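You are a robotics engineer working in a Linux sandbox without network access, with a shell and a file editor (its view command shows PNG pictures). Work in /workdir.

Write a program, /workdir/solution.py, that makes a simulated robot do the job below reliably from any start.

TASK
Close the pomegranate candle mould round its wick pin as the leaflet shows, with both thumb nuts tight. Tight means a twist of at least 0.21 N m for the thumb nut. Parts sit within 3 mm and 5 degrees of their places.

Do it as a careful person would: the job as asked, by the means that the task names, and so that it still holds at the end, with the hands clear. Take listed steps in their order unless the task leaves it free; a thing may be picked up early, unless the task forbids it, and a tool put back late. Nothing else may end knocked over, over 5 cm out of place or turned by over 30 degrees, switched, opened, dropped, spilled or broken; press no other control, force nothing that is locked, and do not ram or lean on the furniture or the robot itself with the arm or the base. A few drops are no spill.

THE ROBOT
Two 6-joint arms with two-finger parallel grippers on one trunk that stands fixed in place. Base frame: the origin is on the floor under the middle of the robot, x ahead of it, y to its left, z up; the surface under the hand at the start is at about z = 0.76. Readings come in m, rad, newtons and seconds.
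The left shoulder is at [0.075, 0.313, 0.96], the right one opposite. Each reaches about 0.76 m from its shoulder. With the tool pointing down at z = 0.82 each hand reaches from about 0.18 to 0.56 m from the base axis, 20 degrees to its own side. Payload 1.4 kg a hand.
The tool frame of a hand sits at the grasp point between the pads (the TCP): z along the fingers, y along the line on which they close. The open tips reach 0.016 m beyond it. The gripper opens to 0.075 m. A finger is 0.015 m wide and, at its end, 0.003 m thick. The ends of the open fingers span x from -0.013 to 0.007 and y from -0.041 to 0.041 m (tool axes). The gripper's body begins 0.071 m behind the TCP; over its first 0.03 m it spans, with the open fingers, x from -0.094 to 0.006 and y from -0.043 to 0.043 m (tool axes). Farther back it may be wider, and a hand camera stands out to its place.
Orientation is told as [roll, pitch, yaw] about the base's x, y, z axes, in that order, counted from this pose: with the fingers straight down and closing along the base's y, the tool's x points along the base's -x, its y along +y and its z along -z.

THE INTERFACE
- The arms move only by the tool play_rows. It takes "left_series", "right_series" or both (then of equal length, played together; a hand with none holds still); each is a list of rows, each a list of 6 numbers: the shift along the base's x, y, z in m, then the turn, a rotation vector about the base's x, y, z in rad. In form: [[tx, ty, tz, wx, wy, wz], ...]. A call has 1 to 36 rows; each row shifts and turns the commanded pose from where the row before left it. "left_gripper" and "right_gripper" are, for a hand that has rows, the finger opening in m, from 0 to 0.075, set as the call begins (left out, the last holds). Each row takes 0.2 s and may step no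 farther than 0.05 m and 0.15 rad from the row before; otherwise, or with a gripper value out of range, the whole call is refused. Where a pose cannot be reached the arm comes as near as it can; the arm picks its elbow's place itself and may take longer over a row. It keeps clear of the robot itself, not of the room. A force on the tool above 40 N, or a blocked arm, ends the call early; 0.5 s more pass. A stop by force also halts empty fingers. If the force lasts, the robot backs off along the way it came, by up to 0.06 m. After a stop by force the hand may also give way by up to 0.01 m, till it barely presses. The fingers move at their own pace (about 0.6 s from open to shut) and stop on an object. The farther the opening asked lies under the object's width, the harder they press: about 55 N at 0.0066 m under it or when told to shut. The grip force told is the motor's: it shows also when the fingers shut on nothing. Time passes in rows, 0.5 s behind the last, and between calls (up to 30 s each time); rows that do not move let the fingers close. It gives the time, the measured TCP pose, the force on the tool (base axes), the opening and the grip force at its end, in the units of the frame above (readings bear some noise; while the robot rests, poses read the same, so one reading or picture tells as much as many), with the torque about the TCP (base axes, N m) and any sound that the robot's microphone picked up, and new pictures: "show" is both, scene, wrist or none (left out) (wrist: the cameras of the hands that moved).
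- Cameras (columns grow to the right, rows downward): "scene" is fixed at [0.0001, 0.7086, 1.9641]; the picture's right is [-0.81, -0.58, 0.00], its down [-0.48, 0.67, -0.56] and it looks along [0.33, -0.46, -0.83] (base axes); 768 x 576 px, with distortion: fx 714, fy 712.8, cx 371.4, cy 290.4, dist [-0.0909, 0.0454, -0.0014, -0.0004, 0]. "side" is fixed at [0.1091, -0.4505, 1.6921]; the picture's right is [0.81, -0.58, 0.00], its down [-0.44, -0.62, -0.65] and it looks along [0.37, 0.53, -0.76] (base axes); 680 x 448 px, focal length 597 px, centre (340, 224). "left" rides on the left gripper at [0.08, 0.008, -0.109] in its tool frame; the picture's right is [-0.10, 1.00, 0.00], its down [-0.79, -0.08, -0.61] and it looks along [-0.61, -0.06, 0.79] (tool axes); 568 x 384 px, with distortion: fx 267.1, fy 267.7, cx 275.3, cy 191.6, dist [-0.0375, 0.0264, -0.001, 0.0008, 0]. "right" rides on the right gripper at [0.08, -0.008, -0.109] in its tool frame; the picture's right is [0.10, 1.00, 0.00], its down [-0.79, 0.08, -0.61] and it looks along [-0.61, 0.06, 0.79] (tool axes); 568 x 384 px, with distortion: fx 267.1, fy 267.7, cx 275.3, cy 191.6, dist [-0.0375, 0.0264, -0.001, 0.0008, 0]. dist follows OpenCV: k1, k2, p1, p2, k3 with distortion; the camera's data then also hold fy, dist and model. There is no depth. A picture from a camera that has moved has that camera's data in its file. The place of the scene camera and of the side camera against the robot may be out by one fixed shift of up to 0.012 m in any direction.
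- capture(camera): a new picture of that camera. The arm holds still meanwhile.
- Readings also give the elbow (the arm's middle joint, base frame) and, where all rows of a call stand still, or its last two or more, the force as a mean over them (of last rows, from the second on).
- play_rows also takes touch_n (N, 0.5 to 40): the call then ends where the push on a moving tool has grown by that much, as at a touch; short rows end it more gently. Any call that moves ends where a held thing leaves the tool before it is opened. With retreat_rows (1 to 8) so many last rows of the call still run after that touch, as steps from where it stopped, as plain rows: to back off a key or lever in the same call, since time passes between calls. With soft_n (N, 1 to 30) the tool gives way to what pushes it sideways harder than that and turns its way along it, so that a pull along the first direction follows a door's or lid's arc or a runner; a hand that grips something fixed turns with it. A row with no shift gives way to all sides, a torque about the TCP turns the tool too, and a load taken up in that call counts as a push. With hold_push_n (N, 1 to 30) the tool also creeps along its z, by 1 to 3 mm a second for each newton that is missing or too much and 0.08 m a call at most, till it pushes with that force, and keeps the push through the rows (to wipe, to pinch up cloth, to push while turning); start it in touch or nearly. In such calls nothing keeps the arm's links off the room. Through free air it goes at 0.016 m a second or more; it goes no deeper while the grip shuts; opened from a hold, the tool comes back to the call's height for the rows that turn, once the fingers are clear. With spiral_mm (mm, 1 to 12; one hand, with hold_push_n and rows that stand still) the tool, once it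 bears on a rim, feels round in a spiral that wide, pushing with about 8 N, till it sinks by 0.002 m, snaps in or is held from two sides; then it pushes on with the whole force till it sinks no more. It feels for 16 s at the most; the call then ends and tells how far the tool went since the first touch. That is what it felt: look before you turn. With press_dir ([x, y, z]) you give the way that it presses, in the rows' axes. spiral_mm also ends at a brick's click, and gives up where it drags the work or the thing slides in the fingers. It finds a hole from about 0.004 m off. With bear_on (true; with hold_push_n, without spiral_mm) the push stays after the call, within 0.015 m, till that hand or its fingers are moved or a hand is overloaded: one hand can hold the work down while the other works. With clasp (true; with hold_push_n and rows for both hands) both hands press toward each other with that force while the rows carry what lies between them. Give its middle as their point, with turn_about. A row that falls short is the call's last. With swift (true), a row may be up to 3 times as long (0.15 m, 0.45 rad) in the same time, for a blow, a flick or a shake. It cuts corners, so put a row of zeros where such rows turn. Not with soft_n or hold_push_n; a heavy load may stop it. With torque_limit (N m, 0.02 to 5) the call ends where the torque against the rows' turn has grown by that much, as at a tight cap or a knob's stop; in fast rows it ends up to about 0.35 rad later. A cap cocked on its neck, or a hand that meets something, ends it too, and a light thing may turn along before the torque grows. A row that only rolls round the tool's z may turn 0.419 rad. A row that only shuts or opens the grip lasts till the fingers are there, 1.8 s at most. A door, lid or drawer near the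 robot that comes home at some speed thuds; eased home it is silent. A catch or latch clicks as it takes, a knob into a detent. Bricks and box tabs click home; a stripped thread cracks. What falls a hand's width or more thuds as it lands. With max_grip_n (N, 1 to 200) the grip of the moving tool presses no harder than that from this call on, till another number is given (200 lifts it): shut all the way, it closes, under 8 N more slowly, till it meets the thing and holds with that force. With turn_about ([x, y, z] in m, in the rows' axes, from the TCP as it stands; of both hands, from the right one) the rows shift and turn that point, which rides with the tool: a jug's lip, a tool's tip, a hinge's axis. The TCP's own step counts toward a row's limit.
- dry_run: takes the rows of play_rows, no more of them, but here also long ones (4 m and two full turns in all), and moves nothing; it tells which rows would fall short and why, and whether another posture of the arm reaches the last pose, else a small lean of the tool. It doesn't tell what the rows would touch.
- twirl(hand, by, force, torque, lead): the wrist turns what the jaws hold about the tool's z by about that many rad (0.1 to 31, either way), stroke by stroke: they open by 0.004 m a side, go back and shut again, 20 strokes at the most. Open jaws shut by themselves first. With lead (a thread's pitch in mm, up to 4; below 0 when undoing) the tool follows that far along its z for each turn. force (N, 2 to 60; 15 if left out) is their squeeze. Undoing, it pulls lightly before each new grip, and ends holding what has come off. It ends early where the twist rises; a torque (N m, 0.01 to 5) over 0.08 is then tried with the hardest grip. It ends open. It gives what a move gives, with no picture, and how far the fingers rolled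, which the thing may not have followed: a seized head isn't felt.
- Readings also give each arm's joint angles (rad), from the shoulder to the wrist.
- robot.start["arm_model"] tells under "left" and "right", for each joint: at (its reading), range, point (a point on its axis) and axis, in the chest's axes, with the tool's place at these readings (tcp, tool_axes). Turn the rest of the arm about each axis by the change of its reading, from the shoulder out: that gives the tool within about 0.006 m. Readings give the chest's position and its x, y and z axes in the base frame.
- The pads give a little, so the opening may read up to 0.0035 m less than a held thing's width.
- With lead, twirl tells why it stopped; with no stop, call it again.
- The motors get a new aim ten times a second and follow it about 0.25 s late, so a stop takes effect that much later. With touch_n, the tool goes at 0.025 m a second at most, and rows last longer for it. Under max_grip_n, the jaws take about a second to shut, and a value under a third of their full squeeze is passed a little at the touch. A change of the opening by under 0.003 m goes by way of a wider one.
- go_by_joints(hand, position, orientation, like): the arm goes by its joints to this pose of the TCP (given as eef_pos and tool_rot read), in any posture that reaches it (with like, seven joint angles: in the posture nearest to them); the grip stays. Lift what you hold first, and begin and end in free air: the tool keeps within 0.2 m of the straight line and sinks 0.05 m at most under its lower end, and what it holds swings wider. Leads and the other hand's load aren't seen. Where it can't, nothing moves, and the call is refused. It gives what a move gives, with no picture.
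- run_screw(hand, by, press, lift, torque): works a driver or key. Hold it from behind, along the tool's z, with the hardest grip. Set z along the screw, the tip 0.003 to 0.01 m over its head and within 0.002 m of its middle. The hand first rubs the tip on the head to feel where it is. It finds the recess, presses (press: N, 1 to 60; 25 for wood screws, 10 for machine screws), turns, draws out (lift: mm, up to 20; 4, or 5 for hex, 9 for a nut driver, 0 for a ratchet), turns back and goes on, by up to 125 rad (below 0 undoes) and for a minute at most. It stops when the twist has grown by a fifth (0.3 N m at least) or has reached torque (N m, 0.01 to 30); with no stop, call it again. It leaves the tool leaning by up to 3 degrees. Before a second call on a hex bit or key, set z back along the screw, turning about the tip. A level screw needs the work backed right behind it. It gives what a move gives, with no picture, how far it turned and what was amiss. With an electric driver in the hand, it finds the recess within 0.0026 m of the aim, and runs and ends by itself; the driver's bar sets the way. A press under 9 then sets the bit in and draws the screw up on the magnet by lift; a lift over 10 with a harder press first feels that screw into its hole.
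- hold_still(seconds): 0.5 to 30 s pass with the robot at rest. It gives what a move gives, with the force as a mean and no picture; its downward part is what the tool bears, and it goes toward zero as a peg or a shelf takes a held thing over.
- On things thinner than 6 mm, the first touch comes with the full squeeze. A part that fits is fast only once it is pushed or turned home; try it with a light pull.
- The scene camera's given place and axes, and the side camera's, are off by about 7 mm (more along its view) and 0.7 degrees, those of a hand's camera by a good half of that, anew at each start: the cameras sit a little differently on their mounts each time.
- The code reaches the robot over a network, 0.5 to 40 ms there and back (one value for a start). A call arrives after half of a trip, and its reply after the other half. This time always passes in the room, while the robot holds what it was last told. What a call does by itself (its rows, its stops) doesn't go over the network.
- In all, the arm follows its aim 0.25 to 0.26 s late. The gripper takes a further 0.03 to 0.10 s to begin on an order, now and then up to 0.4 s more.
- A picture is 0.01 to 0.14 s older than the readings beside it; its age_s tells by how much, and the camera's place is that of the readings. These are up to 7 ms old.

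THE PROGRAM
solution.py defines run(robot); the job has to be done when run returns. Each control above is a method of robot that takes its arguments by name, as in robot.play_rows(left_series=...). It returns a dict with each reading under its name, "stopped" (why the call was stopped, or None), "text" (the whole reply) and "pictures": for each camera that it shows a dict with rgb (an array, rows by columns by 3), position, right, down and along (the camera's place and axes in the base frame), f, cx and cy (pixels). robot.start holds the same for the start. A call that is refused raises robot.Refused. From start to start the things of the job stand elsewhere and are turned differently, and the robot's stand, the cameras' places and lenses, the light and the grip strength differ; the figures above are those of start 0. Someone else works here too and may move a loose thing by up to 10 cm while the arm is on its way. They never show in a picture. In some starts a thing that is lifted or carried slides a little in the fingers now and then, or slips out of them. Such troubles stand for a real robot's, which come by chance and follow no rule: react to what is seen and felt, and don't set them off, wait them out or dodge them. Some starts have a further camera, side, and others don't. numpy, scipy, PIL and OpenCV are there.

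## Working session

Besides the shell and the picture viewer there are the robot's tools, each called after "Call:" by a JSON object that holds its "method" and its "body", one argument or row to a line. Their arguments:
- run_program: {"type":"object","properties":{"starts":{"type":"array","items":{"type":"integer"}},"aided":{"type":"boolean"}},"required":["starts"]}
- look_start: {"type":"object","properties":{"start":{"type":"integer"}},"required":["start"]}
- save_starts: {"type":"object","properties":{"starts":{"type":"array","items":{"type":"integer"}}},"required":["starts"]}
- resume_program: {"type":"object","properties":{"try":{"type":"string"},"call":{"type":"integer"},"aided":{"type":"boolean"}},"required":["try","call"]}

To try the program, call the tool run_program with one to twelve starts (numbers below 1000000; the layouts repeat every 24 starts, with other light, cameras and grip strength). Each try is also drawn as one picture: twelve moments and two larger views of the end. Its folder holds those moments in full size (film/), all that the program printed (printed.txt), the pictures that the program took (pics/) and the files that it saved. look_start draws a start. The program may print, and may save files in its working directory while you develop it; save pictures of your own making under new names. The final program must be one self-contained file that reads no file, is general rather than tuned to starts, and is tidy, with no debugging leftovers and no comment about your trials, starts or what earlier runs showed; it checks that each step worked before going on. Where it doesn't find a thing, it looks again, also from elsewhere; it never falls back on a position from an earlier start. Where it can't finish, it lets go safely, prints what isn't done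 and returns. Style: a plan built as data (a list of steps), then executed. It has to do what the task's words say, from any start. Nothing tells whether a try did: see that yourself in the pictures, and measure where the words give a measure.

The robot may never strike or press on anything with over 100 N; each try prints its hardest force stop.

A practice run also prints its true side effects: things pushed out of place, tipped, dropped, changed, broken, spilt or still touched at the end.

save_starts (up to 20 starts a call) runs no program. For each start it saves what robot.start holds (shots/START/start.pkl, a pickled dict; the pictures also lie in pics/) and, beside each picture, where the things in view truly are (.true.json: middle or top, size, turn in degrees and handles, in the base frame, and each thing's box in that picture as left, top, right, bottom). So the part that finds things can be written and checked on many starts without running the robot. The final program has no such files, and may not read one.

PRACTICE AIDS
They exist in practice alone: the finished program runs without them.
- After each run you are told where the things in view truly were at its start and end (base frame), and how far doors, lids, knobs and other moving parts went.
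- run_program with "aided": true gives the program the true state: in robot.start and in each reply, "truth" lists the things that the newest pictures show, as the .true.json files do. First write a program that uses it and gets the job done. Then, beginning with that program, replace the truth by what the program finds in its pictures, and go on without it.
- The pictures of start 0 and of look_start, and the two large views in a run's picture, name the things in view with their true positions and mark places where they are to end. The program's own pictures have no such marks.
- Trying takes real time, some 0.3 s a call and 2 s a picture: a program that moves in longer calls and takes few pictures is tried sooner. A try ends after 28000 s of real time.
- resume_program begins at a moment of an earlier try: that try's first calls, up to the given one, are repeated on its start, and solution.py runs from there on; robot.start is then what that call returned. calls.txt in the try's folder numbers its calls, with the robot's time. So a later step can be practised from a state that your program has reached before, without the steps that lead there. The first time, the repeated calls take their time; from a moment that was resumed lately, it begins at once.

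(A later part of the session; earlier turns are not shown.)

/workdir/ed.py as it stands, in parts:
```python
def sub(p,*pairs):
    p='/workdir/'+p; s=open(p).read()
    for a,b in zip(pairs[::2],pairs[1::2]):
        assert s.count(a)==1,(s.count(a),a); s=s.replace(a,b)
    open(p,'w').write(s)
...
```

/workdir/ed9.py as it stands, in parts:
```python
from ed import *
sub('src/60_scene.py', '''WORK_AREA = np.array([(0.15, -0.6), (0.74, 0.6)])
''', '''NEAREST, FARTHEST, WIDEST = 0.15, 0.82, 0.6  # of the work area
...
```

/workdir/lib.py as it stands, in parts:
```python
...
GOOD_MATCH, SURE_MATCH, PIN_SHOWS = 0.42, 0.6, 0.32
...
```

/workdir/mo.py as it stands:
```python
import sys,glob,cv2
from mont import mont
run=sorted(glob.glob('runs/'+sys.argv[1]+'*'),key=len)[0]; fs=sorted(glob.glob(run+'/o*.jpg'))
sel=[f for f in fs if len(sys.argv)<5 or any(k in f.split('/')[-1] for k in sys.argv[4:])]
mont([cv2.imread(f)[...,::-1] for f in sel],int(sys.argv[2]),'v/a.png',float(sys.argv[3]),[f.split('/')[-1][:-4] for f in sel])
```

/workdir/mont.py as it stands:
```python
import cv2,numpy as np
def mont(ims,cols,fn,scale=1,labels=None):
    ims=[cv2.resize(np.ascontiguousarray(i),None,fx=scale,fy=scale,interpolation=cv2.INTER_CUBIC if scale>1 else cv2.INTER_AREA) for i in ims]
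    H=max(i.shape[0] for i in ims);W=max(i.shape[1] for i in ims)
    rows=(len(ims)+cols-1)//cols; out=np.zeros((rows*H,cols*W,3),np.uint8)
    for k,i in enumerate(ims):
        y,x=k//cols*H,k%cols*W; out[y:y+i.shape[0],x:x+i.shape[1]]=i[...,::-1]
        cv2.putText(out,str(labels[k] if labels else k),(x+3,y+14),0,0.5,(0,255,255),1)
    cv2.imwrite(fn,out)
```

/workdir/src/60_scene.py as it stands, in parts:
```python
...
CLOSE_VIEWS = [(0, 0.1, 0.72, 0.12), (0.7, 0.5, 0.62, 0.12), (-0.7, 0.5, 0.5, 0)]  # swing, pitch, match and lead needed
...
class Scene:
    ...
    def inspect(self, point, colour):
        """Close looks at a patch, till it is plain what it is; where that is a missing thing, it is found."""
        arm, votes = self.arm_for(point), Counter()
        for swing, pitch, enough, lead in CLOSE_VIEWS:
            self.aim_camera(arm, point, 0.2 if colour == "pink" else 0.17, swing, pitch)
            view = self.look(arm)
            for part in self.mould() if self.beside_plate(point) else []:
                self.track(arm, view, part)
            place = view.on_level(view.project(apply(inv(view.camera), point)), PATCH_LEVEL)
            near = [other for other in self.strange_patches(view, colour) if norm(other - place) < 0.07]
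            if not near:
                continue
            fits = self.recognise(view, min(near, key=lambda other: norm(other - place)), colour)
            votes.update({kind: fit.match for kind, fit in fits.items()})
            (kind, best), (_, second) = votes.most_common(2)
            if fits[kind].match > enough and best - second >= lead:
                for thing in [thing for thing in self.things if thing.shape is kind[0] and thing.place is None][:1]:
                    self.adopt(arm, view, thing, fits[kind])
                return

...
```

View /workdir/v/a.png

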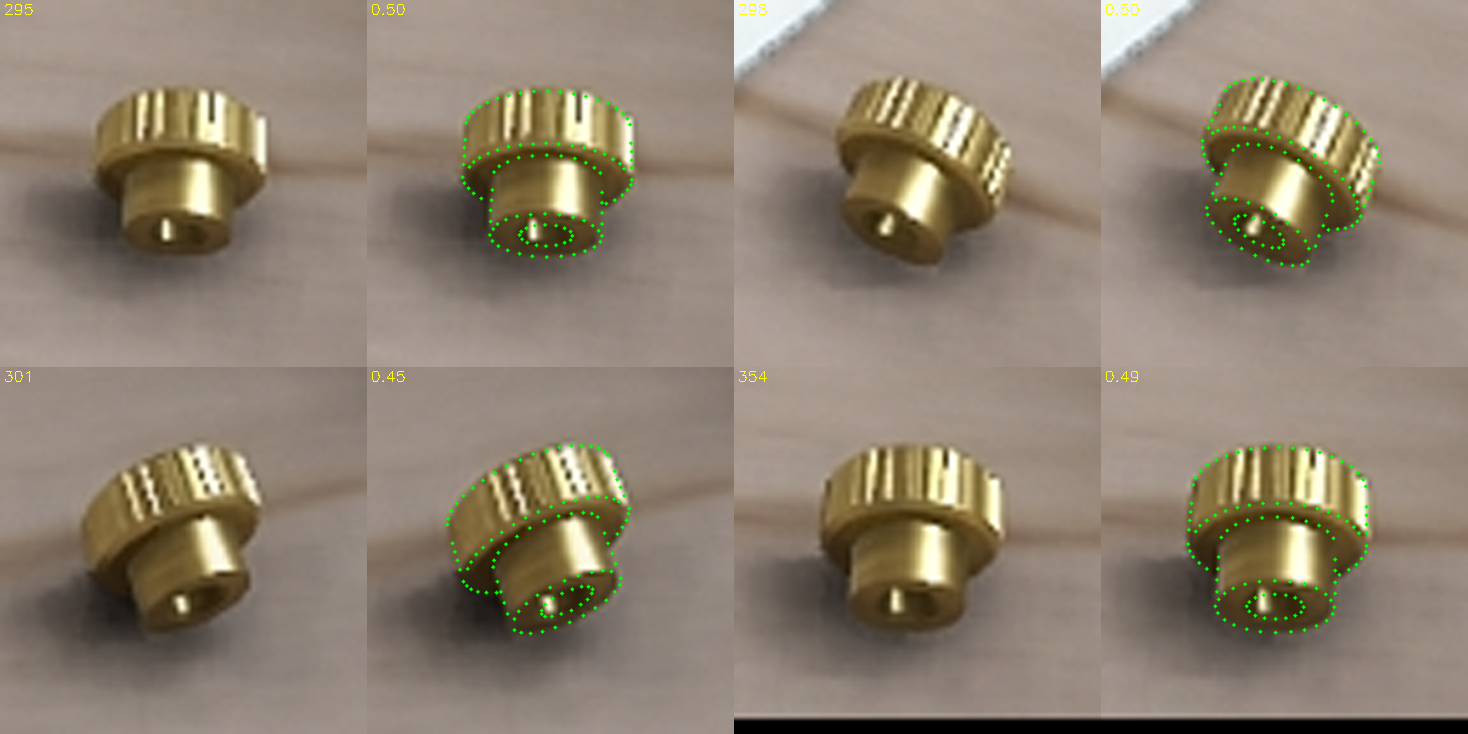

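```bash
cd /workdir && grep -n -B14 -A12 "STOP" runs/038_start5/log.txt | cut -c1-180; echo ------; awk '/start the second thumb nut/{f=1} f' runs/038_start266/log.txt | grep -v " look \| line .* T " | cut -c1-170 | head -90
```

```text
172-[175] == STEP close the mould with the upper half 324s
173-[175]  grasp upper mould half right lean35 [ 0.  0. 27.] (0, 0.07500000000000001) 0.5s
174-[179]  look r [ 612.9 -336.8  860.1]
175-[179]     upper mou m0.82 s0.83 [-1.8  1.7 -0.1  0.3  0.5  0.3] sur1.1 err[-8.7 -3.2 -0.5] tilt 0.4/0
176-[180]   line z834.7 T lag[-1.6  1.1 -0.8  0.   0.5  0.1] F[-0.5  0.2 -0.2] Tz0.00 w75.0 e46
177-[182]  look r [ 613.9 -335.   834.7]
178-[182]     upper mou m0.79 s0.95 [ 0.2 -0.4  0.6 -0.3  0.2  0.1] sur1.5 err[-9.  -2.8 -0.2] tilt 0.3/0
179-[183]   line z815.6 T lag[-0.3 -0.1 -0.3 -0.  -0.4  0.2] F[ 2.3  0.1 -0.4] Tz-0.04 w75.0 e50
180-[185]  look r [ 614.8 -335.9  815.7]
181-[185]     upper mou m0.76 s0.95 [ 0.7  0.2  0.2 -0.1  0.2 -0.2] sur1.8 err[-9.  -3.1 -0.1] tilt 0.3/0
182-[186]   line z807.3 T lag[ 1.2  0.1  4.4 -0.  -0.5  0.4] F[-2.9  0.9  0.1] Tz-0.01 w75.0 e51
183-[188]   line z794.2 T lag[ 0.4  1.1 -1.7  0.  -0.1  0.1] F[ 2.5 -0.4  1.4] Tz0.01 w75.0 e52
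184-[189]   grip w57.5
185-[190]   line z813.7  lag[-1.   0.6 -7.2  0.2  0.7 -0.1] F[ 4.  -0.2 -2.3] Tz-0.02 w57.5 e48
186:[192]    STOP stopped in row 1 (right hand): the force on the tool passed its limit at 40 N (the readings are from after the stop); the commanded pose is 
187-[195]  look r [ 600.3 -334.7  884.9]
188-[195]     held m0.66 [-0.2 -0.   1.1 -0.1  0.  -0. ] w57.5 err[ 0.3 -3.8  4. ] tilt 4.8/5
189-[199]  look r [430.4   0.1 908.5]
190-[199]     held m0.64 [-0.1 -0.2  1.   0.2  0.1 -0.1] w57.5 err[-8.  -3.4  1.6] tilt 1.8/2
191-[199]     clamp pla m0.76 s0.29 [ 0.6  2.8  4.2 -0.3  0.2  0.2] sur2.7 err[-8.8 -1.5 -0.8] tilt 0.0/0
192-[199]     lower mou m0.83 s0.54 [ 0.8  0.2 -0.1 -0.6 -0.2  0.6] sur2.0 err[-8.6 -1.6  0.4] tilt 0.1/0
193-[202]   line z889.4 T lag[ 0.  -1.4  0.7 -0.2  0.  -0.2] F[-0.5  0.9 -1. ] Tz0.00 w57.5 e77
194-[204]  look r [421.4  60.1 889.3]
195-[204]     held m0.65 [ 0.1 -0.2  0.8  0.   0.1 -0.1] w57.5 err[-10.   -2.3  -0.5] tilt 0.1/1
196-[204]     clamp pla m0.78 s0.28 [-0.2 -0.1  0.1  0.2 -0.1  0.6] sur1.3 err[-8.7 -1.6 -0.8] tilt 0.0/0
197-[204]     lower mou m0.85 s0.32 [ 0.9  0.3 -1.2  0.1 -0.2 -0. ] sur3.3 err[-8.4 -1.8  0.2] tilt 0.1/0
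198-[205]   line z879.4 T lag[ 0.3  0.4 -0.1 -0.2  0.  -0.2] F[-1.  -1.9 -1.6] Tz0.00 w57.5 e78
------
[263] == STEP start the second thumb nut 534s
[263]  grasp thumb nut right lean30 [-4.7  0.  21.2] (0, 0.045) 1.1s
[266]     thumb nut m0.76 s1.00 [ 0.6 -2.5  0.7 -0.7 -0.  -0. ] sur1.1 err[-2.7 -8.8 -0.9] tilt 0.9/0
[270]     thumb nut m0.76 s1.00 [-0.6 -0.3 -0.4 -0.4 -0.6  2.2] sur1.8 err[-3.  -8.7 -1.2] tilt 0.9/0
[273]     thumb nut m0.78 s1.00 [-0.4  0.8 -0.2 -0.3 -0.9  2. ] sur2.6 err[-3.3 -8.3 -1.4] tilt 0.7/0
[277]   grip w26.7
[278]   line z812.1  lag[ 1.5  0.5 -1.8  0.1 -0.1 -0. ] F[ 0.2 -0.6 -1.1] Tz0.00 w26.7 e55
[279]    STOP stopped in row 9 (right hand): the held thing left the tool; the commanded pose is now the measured one
[280] ## To start the second thumb nut: the thumb nut slipped out of the fingers.
[283]     rec yellow [ 633.8 -280.8] pin0:0.00 thu0:0.49 thu62:0.58 thu90:0.57 thu180:0.66 0.4s
[286]     rec yellow [ 631.7 -282.1] pin0:0.29 thu0:0.54 thu62:0.54 thu90:0.51 thu180:0.67 0.4s
[289]     rec yellow [ 633.3 -283.9] pin0:0.34 thu0:0.52 thu62:0.49 thu90:0.47 thu180:0.67 0.5s
[289]     thumb nut m0.67 s0.89 [-0.  -0.   0.1  0.  -0.   0. ] sur0.0 err[ -4.8 -10.3   0.8] tilt 178.9/180
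[289]  grasp thumb nut right lean140 [3.1 5.3 1.2] (0, 0.045) 3.5s
[292]     thumb nut m0.74 s1.00 [-2.1  4.4 -2.4 -0.9  0.2  0. ] sur1.9 err[-2.7 -7.2  1.1] tilt 179.6/180
[295]     thumb nut m0.67 s1.00 [-0.3  0.7 -1.1  0.5 -0.   0. ] sur1.3 err[-2.5 -6.9  1.3] tilt 179.5/180
[298]     thumb nut m0.62 s1.00 [-0.4  0.6  0.2  1.   0.4  0. ] sur1.6 err[-2.3 -6.8  1.2] tilt 179.4/180
[302]   grip w25.5
[303]   line z809.7  lag[-2.2 -1.5 -2.2 -0.5  0.7  0.1] F[ 3.8  1.8 -1.4] Tz-0.04 w25.5 e44
[304]    STOP stopped in row 10 (right hand): the held thing left the tool; the commanded pose is now the measured one
[305] ## To start the second thumb nut: the thumb nut slipped out of the fingers.
[308]     rec yellow [ 623.1 -268.8] pin0:0.00 thu0:0.60 thu62:0.61 thu90:0.62 thu180:0.67 0.4s
[311]     rec yellow [ 621.7 -267.2] pin0:0.00 thu0:0.52 thu62:0.54 thu90:0.57 thu180:0.67 0.3s
[314]     rec yellow [ 622.5 -270. ] pin0:0.34 thu0:0.50 thu62:0.51 thu90:0.58 thu180:0.69 0.3s
[314]     thumb nut m0.69 s0.94 [-0. -0. -0.  0.  0. -0.] sur0.0 err[-2.6 -9.2 -0. ] tilt 178.7/180
[314]  grasp thumb nut right lean150 [ 4.7 -0.8  0.3] (0, 0.045) 2.8s
[317]     thumb nut m0.62 s1.00 [0.4 1.8 1.4 0.4 0.1 2.8] sur0.9 err[-2.9 -7.6 -1.3] tilt 178.7/180
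[320]     thumb nut m0.61 s1.00 [-0.1  0.6  0.3  0.4  0.9  1.5] sur1.3 err[-2.9 -7.2 -1.5] tilt 179.1/180
[323]     thumb nut m0.59 s1.00 [ 0.1  0.8 -0.3  0.1  0.5  2.6] sur2.2 err[-3.1 -6.8 -1.3] tilt 179.3/180
[327]   grip w25.9
[328]   line z804.9  lag[-0.3  0.3 -5.4 -0.   0.3  0.2] F[ 2.   0.1 -1.2] Tz0.00 w25.9 e67
[331]     held m0.61 [-0.7  0.3  0.3 -0.1 -0.7  0. ] w26.0 err[-2.5 -6.6 -0.4] tilt 178.8/179
[331] ##    put aside thumb nut
[333]   line z805.9  lag[ 0.6 -1.4 -1.1 -0.6 -0.2  0.4] F[ 0.1 -0.6  0.5] Tz0.01 w26.0 e124
[334]   line z802.2  lag[ 1.3 -1.  -1.8 -0.5 -0.2  0.4] F[-0.4  0.1  1.3] Tz0.02 w26.0 e124
[335]   line z799.0  lag[ 1.9 -1.2 -2.  -0.5 -0.2  0.3] F[ 0.3 -0.2 -1.1] Tz-0.01 w26.0 e124
[336]   line z795.4  lag[ 1.2 -1.  -2.6 -0.6 -0.1  0.5] F[-1.7  0.2 -0.3] Tz0.00 w26.0 e124
[337]   line z793.5  lag[ 1.  -1.  -1.5 -0.5 -0.3  0.3] F[-0.7 -0.5  0.6] Tz0.01 w26.0 e124
[338]   line z788.9  lag[ 0.8 -0.5 -3.1 -0.5 -0.1  0.5] F[-1.1 -0.6 -0.5] Tz0.01 w26.0 e124
[339]   line z786.6  lag[ 0.8 -1.  -2.4 -0.5 -0.1  0.4] F[0.8 0.5 0.2] Tz-0.03 w26.0 e124
[340]   line z784.6  lag[ 0.7 -1.5 -1.4 -0.5 -0.1  0.3] F[ 1.1 -0.3  1.3] Tz0.02 w26.0 e124
[341]   line z784.3  lag[ 0.5 -0.2  1.3  0.1  0.5  0.3] F[-0.3 -0.1  2.9] Tz-0.01 w26.0 e124
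[342]   line z783.8  lag[ 0.6 -0.   3.8  0.3  0.7  0.3] F[-3.9 -2.3 13.1] Tz-0.33 w26.0 e123
[343]   line z783.9  lag[0.1 0.2 6.9 0.8 0.9 0.3] F[-3.  -5.8 24.5] Tz-0.71 w26.2 e124
[349]     rec yellow [268.4 -70.5] pin0:0.00 thu0:0.45 thu62:0.69 thu90:0.44 thu180:0.33 0.3s
[352]     rec yellow [269.8 -73. ] pin0:0.00 thu0:0.49 thu62:0.68 thu90:0.35 thu180:0.34 0.3s
[355]     rec yellow [271.1 -75.2] pin0:0.00 thu0:0.27 thu62:0.35 thu90:0.34 thu180:0.00 0.3s
[358]     rec yellow [266.5 -71.8] pin0:0.00 thu0:0.40 thu62:0.67 thu90:0.38 thu180:0.00 0.3s
[358]     thumb nut m0.67 s1.00 [-0.  0.  0.  0.  0.  0.] sur0.0 err[-1.3  0.4  1.5] tilt 62.4/62
[358]  grasp thumb nut left lean65 [-8.1 -2.9 17. ] (0, 0.045) 2.3s
[362]     thumb nut m0.68 s1.00 [-4.   2.6 -2.7  2.4  0.4 -0.5] sur1.8 err[-2.  -3.1  3.5] tilt 62.5/62
[365]     thumb nut m0.73 s1.00 [-0.7  0.2  0.5  1.5  1.  -0.1] sur0.7 err[-2.1 -3.1  3.9] tilt 62.8/62
[368]     thumb nut m0.73 s1.00 [-0.4  0.9  0.2  1.3  1.5  0.9] sur1.7 err[-2.  -3.6  3.9] tilt 63.1/62
[372]   grip w25.6
[373]   line z810.5  lag[ 0.7 -1.9 -1.4 -0.7  0.2 -0.1] F[-1.   1.1 -1.4] Tz0.00 w25.6 e66
[376]     held m0.85 [-1.   0.  -1.2  0.   0.3  0. ] w25.6 err[-2.9 -2.3  4.6] tilt 63.3/63
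[376] ##    put aside thumb nut
[378]   line z804.3  lag[ 0.4  0.5 -1.1  0.4 -1.   0.5] F[-1.3  1.   0.1] Tz0.01 w25.6 e111
[379]   line z799.9  lag[ 1.   0.9 -2.6  0.4 -1.   0.5] F[-1.6  0.1 -0.4] Tz0.00 w25.6 e111
[380]   line z796.9  lag[ 0.4  0.7 -2.6  0.4 -1.1  0.5] F[ 0.7 -0.4 -0.9] Tz0.01 w25.6 e111
[381]   line z795.0  lag[-0.1  0.1 -1.5  0.3 -1.1  0.4] F[-1.5  1.1  0.3] Tz-0.04 w25.6 e111
[382]   line z792.4  lag[ 1.   0.3 -1.   0.3 -1.1  0.5] F[ 0.3 -0.4  0.7] Tz0.01 w25.6 e111
[383]   line z790.2  lag[ 0.8 -0.2 -0.3  0.3 -1.1  0.4] F[-0.3 -0.2  0.6] Tz0.02 w25.6 e111
[384]   line z786.5  lag[ 0.6 -0.5 -1.   0.2 -1.2  0.4] F[0.7 0.7 0.5] Tz-0.01 w25.6 e111
[385]   line z784.9  lag[ 0.5 -1.2  0.4 -0.2 -0.9  0.3] F[-0.6  1.1  2.2] Tz0.02 w25.6 e111
[386]   line z784.6  lag[-0.4 -2.4  3.2 -0.7 -0.6  0.2] F[-1.3  1.7  3.3] Tz0.01 w25.6 e111
[387]   line z784.1  lag[-0.2 -2.7  5.7 -1.2 -0.1  0.3] F[-0.8  1.2  8.8] Tz0.04 w25.6 e111
[388]   line z783.8  lag[ 0.  -3.   8.4 -1.2  0.2  0.5] F[-1.2  3.4 15.9] Tz-0.07 w25.6 e111
[394]     rec yellow [277.3 -57.1] pin0:0.00 thu0:0.73 thu62:0.63 thu90:0.52 thu180:0.46 0.2s
[397]     rec yellow [277.9 -55.7] pin0:0.30 thu0:0.73 thu62:0.58 thu90:0.36 thu180:0.36 0.2s
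[397]     thumb nut m0.73 s1.00 [-0.  -0.  -0.  -1.6  5.   0.1] sur1.2 err[ 0.2 -4.2 -1. ] tilt 2.4/0
[397]  grasp thumb nut left lean10 [-0.6  1.6 22.4] (0, 0.045) 0.5s
[400]     thumb nut m0.75 s1.00 [-1.7  0.2  3.6  2.1 -0.9 -3.8] sur1.4 err[-1.4 -4.6  1.9] tilt 1.9/0
[403]     thumb nut m0.75 s1.00 [-1.  -0.2  1.2 -0.4 -0.8 -4.3] sur2.9 err[-2.  -4.9  2.6] tilt 1.8/0
[406]     thumb nut m0.72 s1.00 [-0.3 -0.1  0.4 -1.2 -1.  -3.5] sur1.4 err[-2.1 -4.9  2.8] tilt 1.6/0
[410]   grip w26.6
[411]   line z805.3  lag[ 0.7  0.  -4.8  0.3 -0.2  0.2] F[ 0.4 -1.  -1.6] Tz0.02 w26.6 e86
[412]    STOP stopped in row 12 (left hand): the held thing left the tool; the commanded pose is now the measured one
[412]    TEXT heard: thud
[413] ## To start the second thumb nut: the thumb nut slipped out of the fingers.
[416]     rec yellow [276.6 -60.8] pin0:0.30 thu0:0.75 thu62:0.60 thu90:0.55 thu180:0.47 0.3s
[419]     rec yellow [277.  -59.1] pin0:0.33 thu0:0.72 thu62:0.57 thu90:0.35 thu180:0.38 0.3s
[422]     rec yellow [275.4 -60.1] pin0:0.30 thu0:0.71 thu62:0.51 thu90:0.54 thu180:0.40 0.3s
[422]     thumb nut m0.71 s1.00 [ 0.  -0.   0.  -0.6  1.3  0. ] sur0.4 err[ 0.6 -5.4  2.8] tilt 1.0/0
[422]  grasp thumb nut left lean10 [-0.6  1.6 22.4] (0, 0.045) 0.8s
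[425]     thumb nut m0.75 s1.00 [-1.5  0.4 -0.4  1.   0.8 -4. ] sur0.8 err[-0.6 -5.1  2.5] tilt 1.2/0
[428]     thumb nut m0.74 s1.00 [-1.5 -1.  -0.2 -0.5 -0.7 -3.9] sur3.7 err[-1.5 -5.5  2.8] tilt 1.2/0
[431]     thumb nut m0.75 s1.00 [ 0.1  0.9  1.7  0.1  0.5 -3.4] sur1.6 err[-1.6 -5.1  3.7] tilt 1.2/0
[435]   grip w26.0
[436]   line z807.9  lag[-0.5 -0.6 -3.1 -0.4 -0.1 -0.1] F[ 0.7 -0.8 -1.7] Tz0.03 w26.0 e86
```

```bash
cd /workdir && cat src/40_arm.py
```

```text
# ---------------------------------------------------------------- the arms

JOINTS = [0, 1, 3, 4, 5, 6]
OPEN = 0.075
CLEAR = TABLE + 0.115  # nothing among the parts stands as high as this
STILL = np.zeros(6)
MARGINS = np.array([0.05, 0.05, 0.52] + [0.05] * 9)  # room that the joints should keep each way; a stretched elbow is unsteady
CRAMPED = 20.0  # the cost of a pose that leaves less
MOST_BEND = 2.35  # of the elbow; beyond it the hand meets the arm's own base
EASE_OUT = (0.45, 0.3, 0.17, 0.08)  # a move that ends slowly ends without overshoot
SAG = np.array([0, 2, 0.5, 7.5, 4, 0]) * DEG  # how far each joint gives, per metre of the hand's lever
WEIGHT_AT = (-0.03, 0, -0.11)
SIGHT = np.array([-0.4, 0, 0.917])  # from the camera to the middle of what the hand leaves free, in the tool's axes
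MOST_ASKEW = 0.28  # of a thing from that line; beyond it the picture ends
# What the readings don't tell: joint offsets, a shift of the arm, the hand's mount, and a rest that changes with the posture.
WANDER = spread(0.7, 0.25)
ARM_SPREAD = np.r_[np.array([1.5, 1.5, 1.5, 3, 2]) * DEG, np.array([6, 6, 15]) * MM, spread(3, (0.5, 0.5, 2)), WANDER]


class Arm:
    """One arm: its kinematics, corrected by what its camera has shown, and its moves.

    The kinematics take any number of poses or of joint readings at once.
    """

    def __init__(self, robot, side):
        self.robot, self.side = robot, side
        model = robot.start["arm_model"][side]
        chest = pose(np.array(robot.start["chest axes"]).T, robot.start["chest position"])
        points = apply(chest, np.array(model["point"])[JOINTS])
        axes = unit(np.array(model["axis"])[JOINTS] @ chest[:3, :3].T)
        self.lines = np.stack([np.c_[axes, np.zeros(6)], np.c_[points, np.ones(6)]], -1)
        self.twists = [np.vstack([np.c_[cross_matrix(axis), np.cross(point, axis)], np.zeros(4)])
                       for axis, point in zip(axes, points)]
        self.shoulder = points[0]
        self.zero = np.array(model["at"])[JOINTS]
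        self.limits = np.array(model["range"])[JOINTS].T + [[0.04, 0.04, 0.1, 0.04, 0.04, 0.04], [-0.04] * 6]
        self.limits[1, 2] = MOST_BEND
        self.home = chest @ pose(Rotation.from_matrix(np.array(model["tool_axes"]).T).as_matrix(), model["tcp"])
        self.errors = np.zeros(len(ARM_SPREAD))
        self.load = self.in_hand = self.as_grasped = self.load_match = None
        self.steady, self.doubtful, self.uses, self.droop = True, False, 0, 0.0
        self.read(robot.start)
        self.aim = self.seen_from = self.joints
        self.lens = inv(self.chain(self.joints)[0]) @ View(robot.start["pictures"][side]).camera

    def nudge(self, step):
        self.errors = self.errors + step

    def chain(self, joints):
        """The tool's pose as the robot reckons it, and how each joint moves it."""
        T, lines = np.broadcast_to(np.eye(4), joints.shape[:-1] + (4, 4)), []
        for angle, axis, twist in zip(np.moveaxis(joints - self.zero, -1, 0)[..., None, None], self.lines, self.twists):
            lines.append(T[..., :3, :] @ axis)
            T = T @ (np.eye(4) + np.sin(angle) * twist + (1 - np.cos(angle)) * (twist @ twist))
        T = T @ self.home
        axes, points = np.moveaxis(np.stack(lines, -3), -1, 0)
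        return T, np.concatenate([np.cross(axes, T[..., None, :3, 3] - points), axes], -1)

    def fingers(self, joints=None, errors=None):
        """Where the fingers truly are at these readings."""
        joints = self.joints if joints is None else joints
        errors = self.errors if errors is None else errors
        T, J = self.chain(joints)
        weight = T[..., :3, :3] @ WEIGHT_AT
        lever = J[..., 2] + J[..., 3] * weight[..., 1:2] - J[..., 4] * weight[..., :1]
        T = self.chain(joints + np.r_[errors[:5], 0] - SAG * lever)[0]
        return shift(*errors[5:8]) @ nudged(T, errors[8:14] + errors[14:])

    def bearing(self, point):
        return heading(np.asarray(point)[..., :2] - self.shoulder[:2])

    def converge(self, place, target, joints):
        for _ in range(14):
            gap = gap_between(place(joints), target)
            if np.abs(gap).max() < 2e-5:
                break
            J = self.chain(joints)[1]
            step = np.linalg.solve(J @ J.swapaxes(-1, -2) + 1e-5 * np.eye(6), J @ gap[..., None])[..., 0]
            joints = joints + step / np.maximum(2 * np.abs(step).max(-1, keepdims=True), 1)
            joints[..., 2] = np.maximum(joints[..., 2], 0.12)
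        return joints, np.abs(gap).max(-1) < 1e-3

    def solve(self, target, near=None):
        """The readings at which the fingers truly have this pose, and each joint's room to its limits (below 0: out of reach)."""
        if near is None:
            near = np.zeros(target.shape[:-2] + (6,)) + (self.zero[0], 0.7, 1.1, 1.2, np.pi / 2, 0)
            near[..., 0] += self.lines[0, 2, 0] * (self.bearing(target[..., :3, 3]) - self.bearing(self.home[:3, 3]))
            near[..., 5] = heading((inv(self.chain(near)[0]) @ target)[..., 0]) * np.sign(self.lines[5, :, 0] @ self.home[:, 2])
        joints, found = self.converge(self.fingers, target, near)
        return joints, np.where(found[..., None], np.concatenate([joints - self.limits[0], self.limits[1] - joints], -1), -1)

    def strain(self, target):
        """How awkward the pose is for the arm; infinite where it is out of reach."""
        room = self.solve(target)[1]
        cost = 0.7 * np.exp((MARGINS - np.maximum(room, 0)) / 0.12).sum(-1) + CRAMPED * (room < MARGINS).any(-1)
        return np.where(room.min(-1) > 0, cost, np.inf)

    def reach(self, target, near=None):
        joints, room = self.solve(target, near)
        if room.min() < -0.03:
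            raise Setback(f"the {self.side} hand can't reach there")
        return joints

    def lacks(self, T):
        """How much higher than at this pose the hand and its load must be to pass over the parts."""
        points, sizes = hand_body(self.opening)
        lowest = (apply(T, points)[:, 2] - sizes).min()
        if self.load:
            lowest = min(lowest, apply(T @ self.in_hand, self.load.shape.hull)[:, 2].min() - self.droop)
        return max(CLEAR - lowest, 0)

    def raised(self, T):
        return shift(z=self.lacks(T)) @ T

    def outlook(self, point, distance, swing=0.0, pitch=0.1):
        """A pose that turns the camera on the point, from as near to the swing and the pitch as the arm can."""
        options, costs = [], []
        for share, more, farther in product((1, 0.6, 0.2), np.arange(-0.6, 0.8, 0.1), (0, 0.05, 0.1, 0.15)):
            T = hand_pose((0, 0, 0), self.bearing(point) + swing * share, pitch + more)
            T = self.raised(shift(*(point - apply(T, CAMERA_AT + (distance + farther) * SIGHT))) @ T)
            if unit(apply(inv(T), point) - CAMERA_AT) @ SIGHT > np.cos(MOST_ASKEW):
                options.append(T)
                costs.append(max(3 * more, -12 * more) - 3 * share + 100 * farther)
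        return options[np.argmin(self.strain(np.array(options)) + costs)]

    def lifted(self, joints):
        """The readings that hold the hand over the parts: straight above as far as the joints allow, then by the shoulder."""
        joints = np.clip(self.solve(self.raised(self.fingers(joints)), joints)[0], *self.limits)
        while self.lacks(self.fingers(joints)) > 2 * MM and joints[1] > self.limits[0, 1]:
            joints[1] -= 0.005
        return joints

    def read(self, reply):
        side, self.reply = self.side, reply
        turned = Rotation.from_euler("xyz", reply[side + "_tool_rot"]).as_matrix()
        self.reading = pose(turned, reply[side + "_eef_pos"]) @ turn(y=np.pi)
        self.joints = self.converge(lambda q: self.chain(q)[0], self.reading, np.array(reply[side + "_joint angles"])[JOINTS])[0]
        self.opening = reply[side + "_grip_width"]

    def play(self, rows, opening=None, **options):
        """Plays the rows, and tells whether they all ran."""
        if opening is not None:
            options[self.side + "_gripper"] = float(np.clip(opening, 0, OPEN))
        for first in range(0, len(rows), 36):
            options[self.side + "_series"] = np.array(rows[first:first + 36], float).tolist()
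            try:
                self.read(self.robot.play_rows(**options))
            except self.robot.Refused as why:
                self.aim = self.joints
                raise Setback(f"a move was refused ({why})") from why
            stopped = self.reply["stopped"]
            if stopped:
                self.aim = self.joints
                self.read(self.robot.hold_still(seconds=0.5))
            if self.load and not self.holds(self.load.shape):
                thing, self.load = self.load, None
                thing.lose(self.fingers()[:3, 3])
                raise Setback(f"the {thing.name} slipped out of the fingers")
            if stopped:
                return False
        return True

    def holds(self, shape):
        return max(shape.width - 5 * MM, shape.width / 4) < self.opening < shape.width + max(3 * MM, shape.width / 6)

    def grip(self, opening):
        self.steady = False
        self.play([STILL] * 2, opening)

    def settle(self):
        """Waits till the arm has stopped swinging."""
        for _ in range(4):
            if not self.steady:
                before = self.reading
                self.play([STILL])
                self.steady = (abs(gap_between(before, self.reading)) < spread(0.6, 0.25)).all()

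    def felt(self, what):
        """The upright part of the force or the torque on the resting hand."""
        self.play([STILL] * 3)
        return self.reply[f"{self.side}_{what}"][2]

    def follow(self, path, pace=0.02, swing=0.1, trim=False, **options):
        """Through a list of joint readings, at no more than the pace (m) and the swing (rad) a row.

        With trim, which is for free air, the rows also make up for what the soft joints lag behind their aim.
        """
        if trim:
            self.settle()
        rows, before, self.steady = [], self.reading if trim else self.chain(self.aim)[0], False
        for joints in path:
            after = self.chain(joints)[0]
            gap = gap_between(before, after)
            count = int(max(norm(gap[:3]) / pace, norm(gap[3:]) / swing, abs(joints[2] - self.aim[2]) / (5 * pace))) + 1
            rows, before, self.aim = rows + [gap / count] * count, after, joints
        return self.play(rows[:-1] + [share * rows[-1] for share in EASE_OUT], **options)

    def line(self, *targets, **options):
        """Straight from pose to pose."""
        path = [self.aim]
        for target in targets:
            path.append(self.reach(target, path[-1]))
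        return self.follow(path[1:], **options)

    def lower(self, target, **options):
        """Down to the pose; tells whether the hand got there without coming to rest on something."""
        return self.line(target, **options) and self.fingers()[2, 3] < target[2, 3] + 6 * MM

    def rise(self, **options):
        self.follow([self.lifted(self.aim)], **options)

    def travel(self, target, **options):
        """Up, over the parts by the joints, and down to the pose."""
        goal = self.reach(target)
        first, last = self.lifted(self.aim), self.lifted(goal)
        way = np.linspace(first, last, int(np.abs(last - first).max() / 0.12) + 2)
        path = [self.lifted(joints) for joints in way] + [goal] if np.abs(goal - self.aim).max() > 0.02 else [goal]
        if not self.follow(path, 0.035, 0.14, **options):
            raise Setback(f"the {self.side} hand was stopped on its way")

    def look(self):
        """A picture from this hand, with the hand itself marked as hiding what is behind it."""
        self.settle()
        view = View(self.robot.capture(camera=self.side)["pictures"][self.side])
        view.camera = self.fingers() @ self.lens
        view.hidden = view.outline([apply(inv(self.lens), hull) for hull in both_fingers(FINGER, self.opening) + [PALM]], 3)
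        return view

    def find_fingers(self):
        """Measures where the camera sits against the fingers, and tells whether it could."""
        view, shape, prior = self.look(), finger_shape(self.opening), stiffness(5, 0.05)
        view.hidden[:] = False
        fits = [view.fit(shape, inv(self.lens) @ shift(*offset), prior, 12) for offset in product((-4 * MM, 0, 4 * MM), repeat=3)]
        fit = view.fit(shape, max(fits, key=lambda fit: fit.match).pose, prior, 3)
        if fit.match > SURE_MATCH:
            self.lens = inv(fit.pose)
        return fit.match > SURE_MATCH
```

```bash
cd /workdir && sed -n 188,197p runs/038_start5/calls.txt | cut -c1-400; ls runs/038_start5 | head -5; ls runs/038_start5/film; python3 mo.py 038_start5 3 0.45 179 185 195
```

```text
188 296.1 s play_rows
189 297.8 s play_rows
190 299.9 s play_rows
191 303.4 s play_rows
192 304.4 s play_rows
193 305.5 s hold_still
194 306.2 s play_rows
195 306.2 s capture
196 310.8 s play_rows
197 311.6 s play_rows
calls.txt
film
film.png
log.txt
o001.jpg
00_0s.png
01_27s.png
02_54s.png
03_82s.png
04_113s.png
05_144s.png
06_170s.png
07_213s.png
08_266s.png
09_340s.png
10_426s.png
11_503s.png
```

View /workdir/v/a.png

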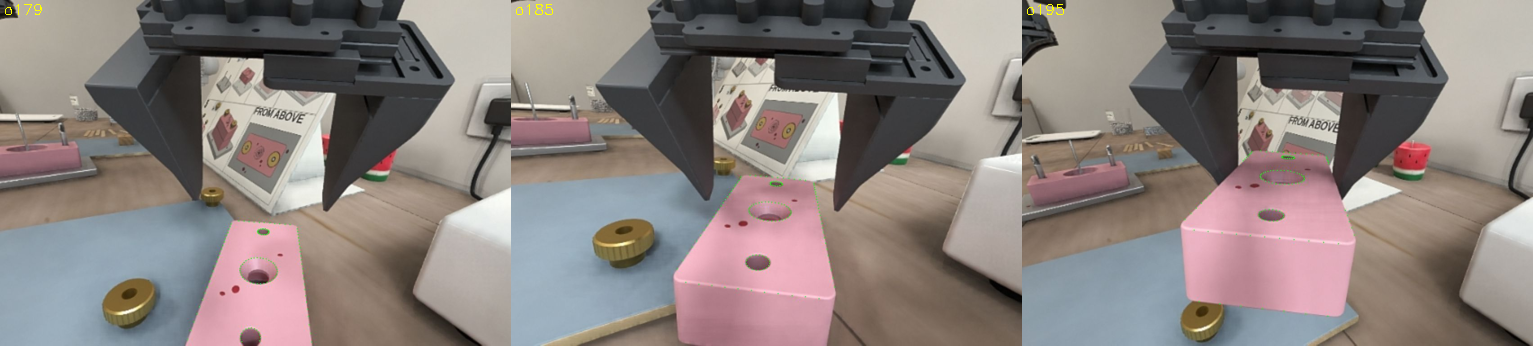

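```bash
cd /workdir && PYTHONPATH=. python3 - <<'E'
from ed import *
sub('src/60_scene.py','''            if fits[kind].match > enough and best - second >= lead:
''','''            all_agree = best > len(CLOSE_VIEWS) * GOOD_MATCH and fits[kind].match > GOOD_MATCH
            if (fits[kind].match > enough or all_agree) and best - second >= lead:
''')
E
for r in runs/0[23]*_start*; do [ -f $r/printed.txt ] && grep -H "^To \|Not done" $r/printed.txt; done | sed 's/^runs\///; s/\/printed.txt//' | awk -F: '{print $2":"$3}' | sed 's/To [a-z ]*: //' | sort | uniq -c | sort -rn; echo; grep -l "half slipped" runs/0[23]*/printed.txt | tr '\n' ' '; ls -d runs/0[23]* | wc -l
```

```text
     40 the thumb nut slipped out of the fingers.
     37 the thumb nut is nowhere to be seen.
     28 the wick pin slipped out of the fingers.
     21 the left hand can't reach there.
     21 the fingers missed the wick pin.
     19 the left hand was stopped on its way.
     18 the thumb nut isn't where it was.
     15 the wick pin isn't in the mould.
     15 the thumb nut doesn't catch its thread.
     14 the right hand can't reach there.
     13 no grasp brings the wick pin to its place.
     11 the right hand was stopped on its way.
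     11 Not done: stand the wick pin in the lower half.
      9 the mould isn't where it was.
      8 the wick pin doesn't go into its place.
      8 the fingers missed the thumb nut.
      7 the clamp plate is nowhere to be seen.
      7 To get the right arm's bearings: the right camera doesn't show the fingers and the plate clearly.
      5 the wick pin is nowhere to be seen.
      5 the lower mould half slipped out of the fingers.
      5 the fingers missed the upper mould half.
      5 no grasp brings the lower mould half to its place.
      4 the upper mould half slipped out of the fingers.
      4 the lower mould half isn't where it was.
      4 the fingers missed the lower mould half.
      4 Not done: start the second thumb nut; tighten the first thumb nut; tighten the second thumb nut; make sure that the first thumb nut is still tight; leave the wick pin upright.
      3 the wick pin keeps leaning.
      3 the upper mould half isn't where it was.
      3 To get the left arm's bearings: the left camera doesn't show the fingers and the plate clearly.
      3 Not done: tighten the first thumb nut; tighten the second thumb nut; make sure that the first thumb nut is still tight; leave the wick pin upright.
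      3 Not done: put the lower half over the studs; stand the wick pin in the lower half; close the mould with the upper half; start the first thumb nut; start the second thumb nut; tighten the first thumb nut; tighten the second thumb nut; make sure that the first thumb nut is still tight; leave the wick pin upright.
      2 the wick pin isn't where it was.
      2 no grasp brings the thumb nut to its place.
      2 Not done: start the first thumb nut; start the second thumb nut; tighten the first thumb nut; tighten the second thumb nut; make sure that the first thumb nut is still tight; leave the wick pin upright.
      1 the upper mould half isn't all the way in its place.
      1 the lower mould half isn't all the way in its place.
      1 Not done: start the second thumb nut.
      1 Not done: start the first thumb nut; start the second thumb nut.
      1 Not done: stand the wick pin in the lower half; close the mould with the upper half; start the first thumb nut; start the second thumb nut; tighten the first thumb nut; tighten the second thumb nut; make sure that the first thumb nut is still tight; leave the wick pin upright.
      1 Not done: leave the wick pin upright.
      1 Not done: get the right arm's bearings; find the parts; put the lower half over the studs; stand the wick pin in the lower half; close the mould with the upper half; start the first thumb nut; start the second thumb nut; tighten the first thumb nut; tighten the second thumb nut; make sure that the first thumb nut is still tight; leave the wick pin upright.
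      1 Not done: close the mould with the upper half; start the first thumb nut; start the second thumb nut; tighten the first thumb nut; tighten the second thumb nut; make sure that the first thumb nut is still tight; leave the wick pin upright.

runs/023_start17/printed.txt runs/023_start20/printed.txt runs/031_start109/printed.txt runs/036_start254/printed.txt runs/036_start263/printed.txt runs/037_start270/printed.txt runs/037_start272/printed.txt runs/037_start275/printed.txt 140
```

```bash
cd /workdir && cat runs/037_start273/printed.txt; ls runs/037_start273/pics/*_[lr]*.png | sed 's/.*\///' | tr '\n' ' ' | cut -c1-1200; echo; grep -l "missed the wick pin" runs/03[3-8]*/printed.txt; sed -n 105,150p runs/037_start273/calls.txt | awk '{printf "%s:%s ", $1, substr($4,1,4)}'
```

```text
To stand the wick pin in the lower half: the fingers missed the wick pin.
The wick pin stands within 2.8 degrees of upright.
The thumb nut holds against 0.62 N m.
The thumb nut holds against 0.41 N m.
The thumb nut holds against 0.40 N m.
The wick pin stands within 2.4 degrees of upright.
The mould is closed and both thumb nuts are tight.
000_left.png 000_right.png 001_left.png 002_right.png 006_left.png 010_left.png 014_left.png 018_left.png 021_left.png 025_left.png 031_right.png 035_right.png 039_right.png 043_right.png 046_right.png 050_right.png 055_left.png 059_left.png 063_left.png 066_left.png 070_left.png 075_right.png 078_right.png 082_right.png 085_right.png 089_right.png 092_right.png 096_right.png 101_left.png 104_left.png 109_right.png 114_left.png 117_left.png 121_left.png 124_left.png 127_left.png 136_left.png 141_left.png 146_left.png 160_left.png 163_left.png 167_left.png 170_left.png 173_left.png 183_left.png 186_left.png 190_left.png 193_left.png 196_left.png 200_left.png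 203_left.png 211_left.png 215_left.png 220_left.png 232_left.png 235_left.png 238_left.png 242_left.png 245_left.png 248_left.png 259_left.png 262_left.png 265_left.png 268_left.png 272_left.png 275_left.png 286_left.png 289_left.png 292_left.png 295_left.png 298_left.png 301_left.png 312_left.png 315_left.png 318_left.png 322_left.png 325_left.png 328_left.png 331_left.png 339_left.png 343_left.png 348_left.png 362_left.png 365_left.png 369_right.png 372_right.png 375_right.png 384_right.png 387_right.png 392_right.png 409_righ

runs/033_start12/printed.txt
runs/037_start273/printed.txt
105:play 106:play 107:play 108:play 109:play 110:play 111:play 112:capt 113:play 114:play 115:play 116:capt 117:play 118:play 119:play 120:play 121:capt 122:play 123:play 124:play 125:play 126:play 127:play 128:play 129:play 130:play 131:play 132:play 133:capt 134:play 135:play 136:capt 137:play 138:play 139:capt 140:play 141:play 142:capt 143:play 144:play 145:capt 146:play 147:play 148:play 149:play 150:play 
```

```bash
cd /workdir && python3 - <<'E'
import cv2
from mont import mont
ns=[160,167,170,173,183,186,190,193,196]
mont([cv2.imread(f'runs/037_start273/pics/{n}_left.png')[::-1,::-1,::-1].copy() for n in ns],3,'v/a.png',.8,[str(n) for n in ns])
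E
```

```text
(no output)
```

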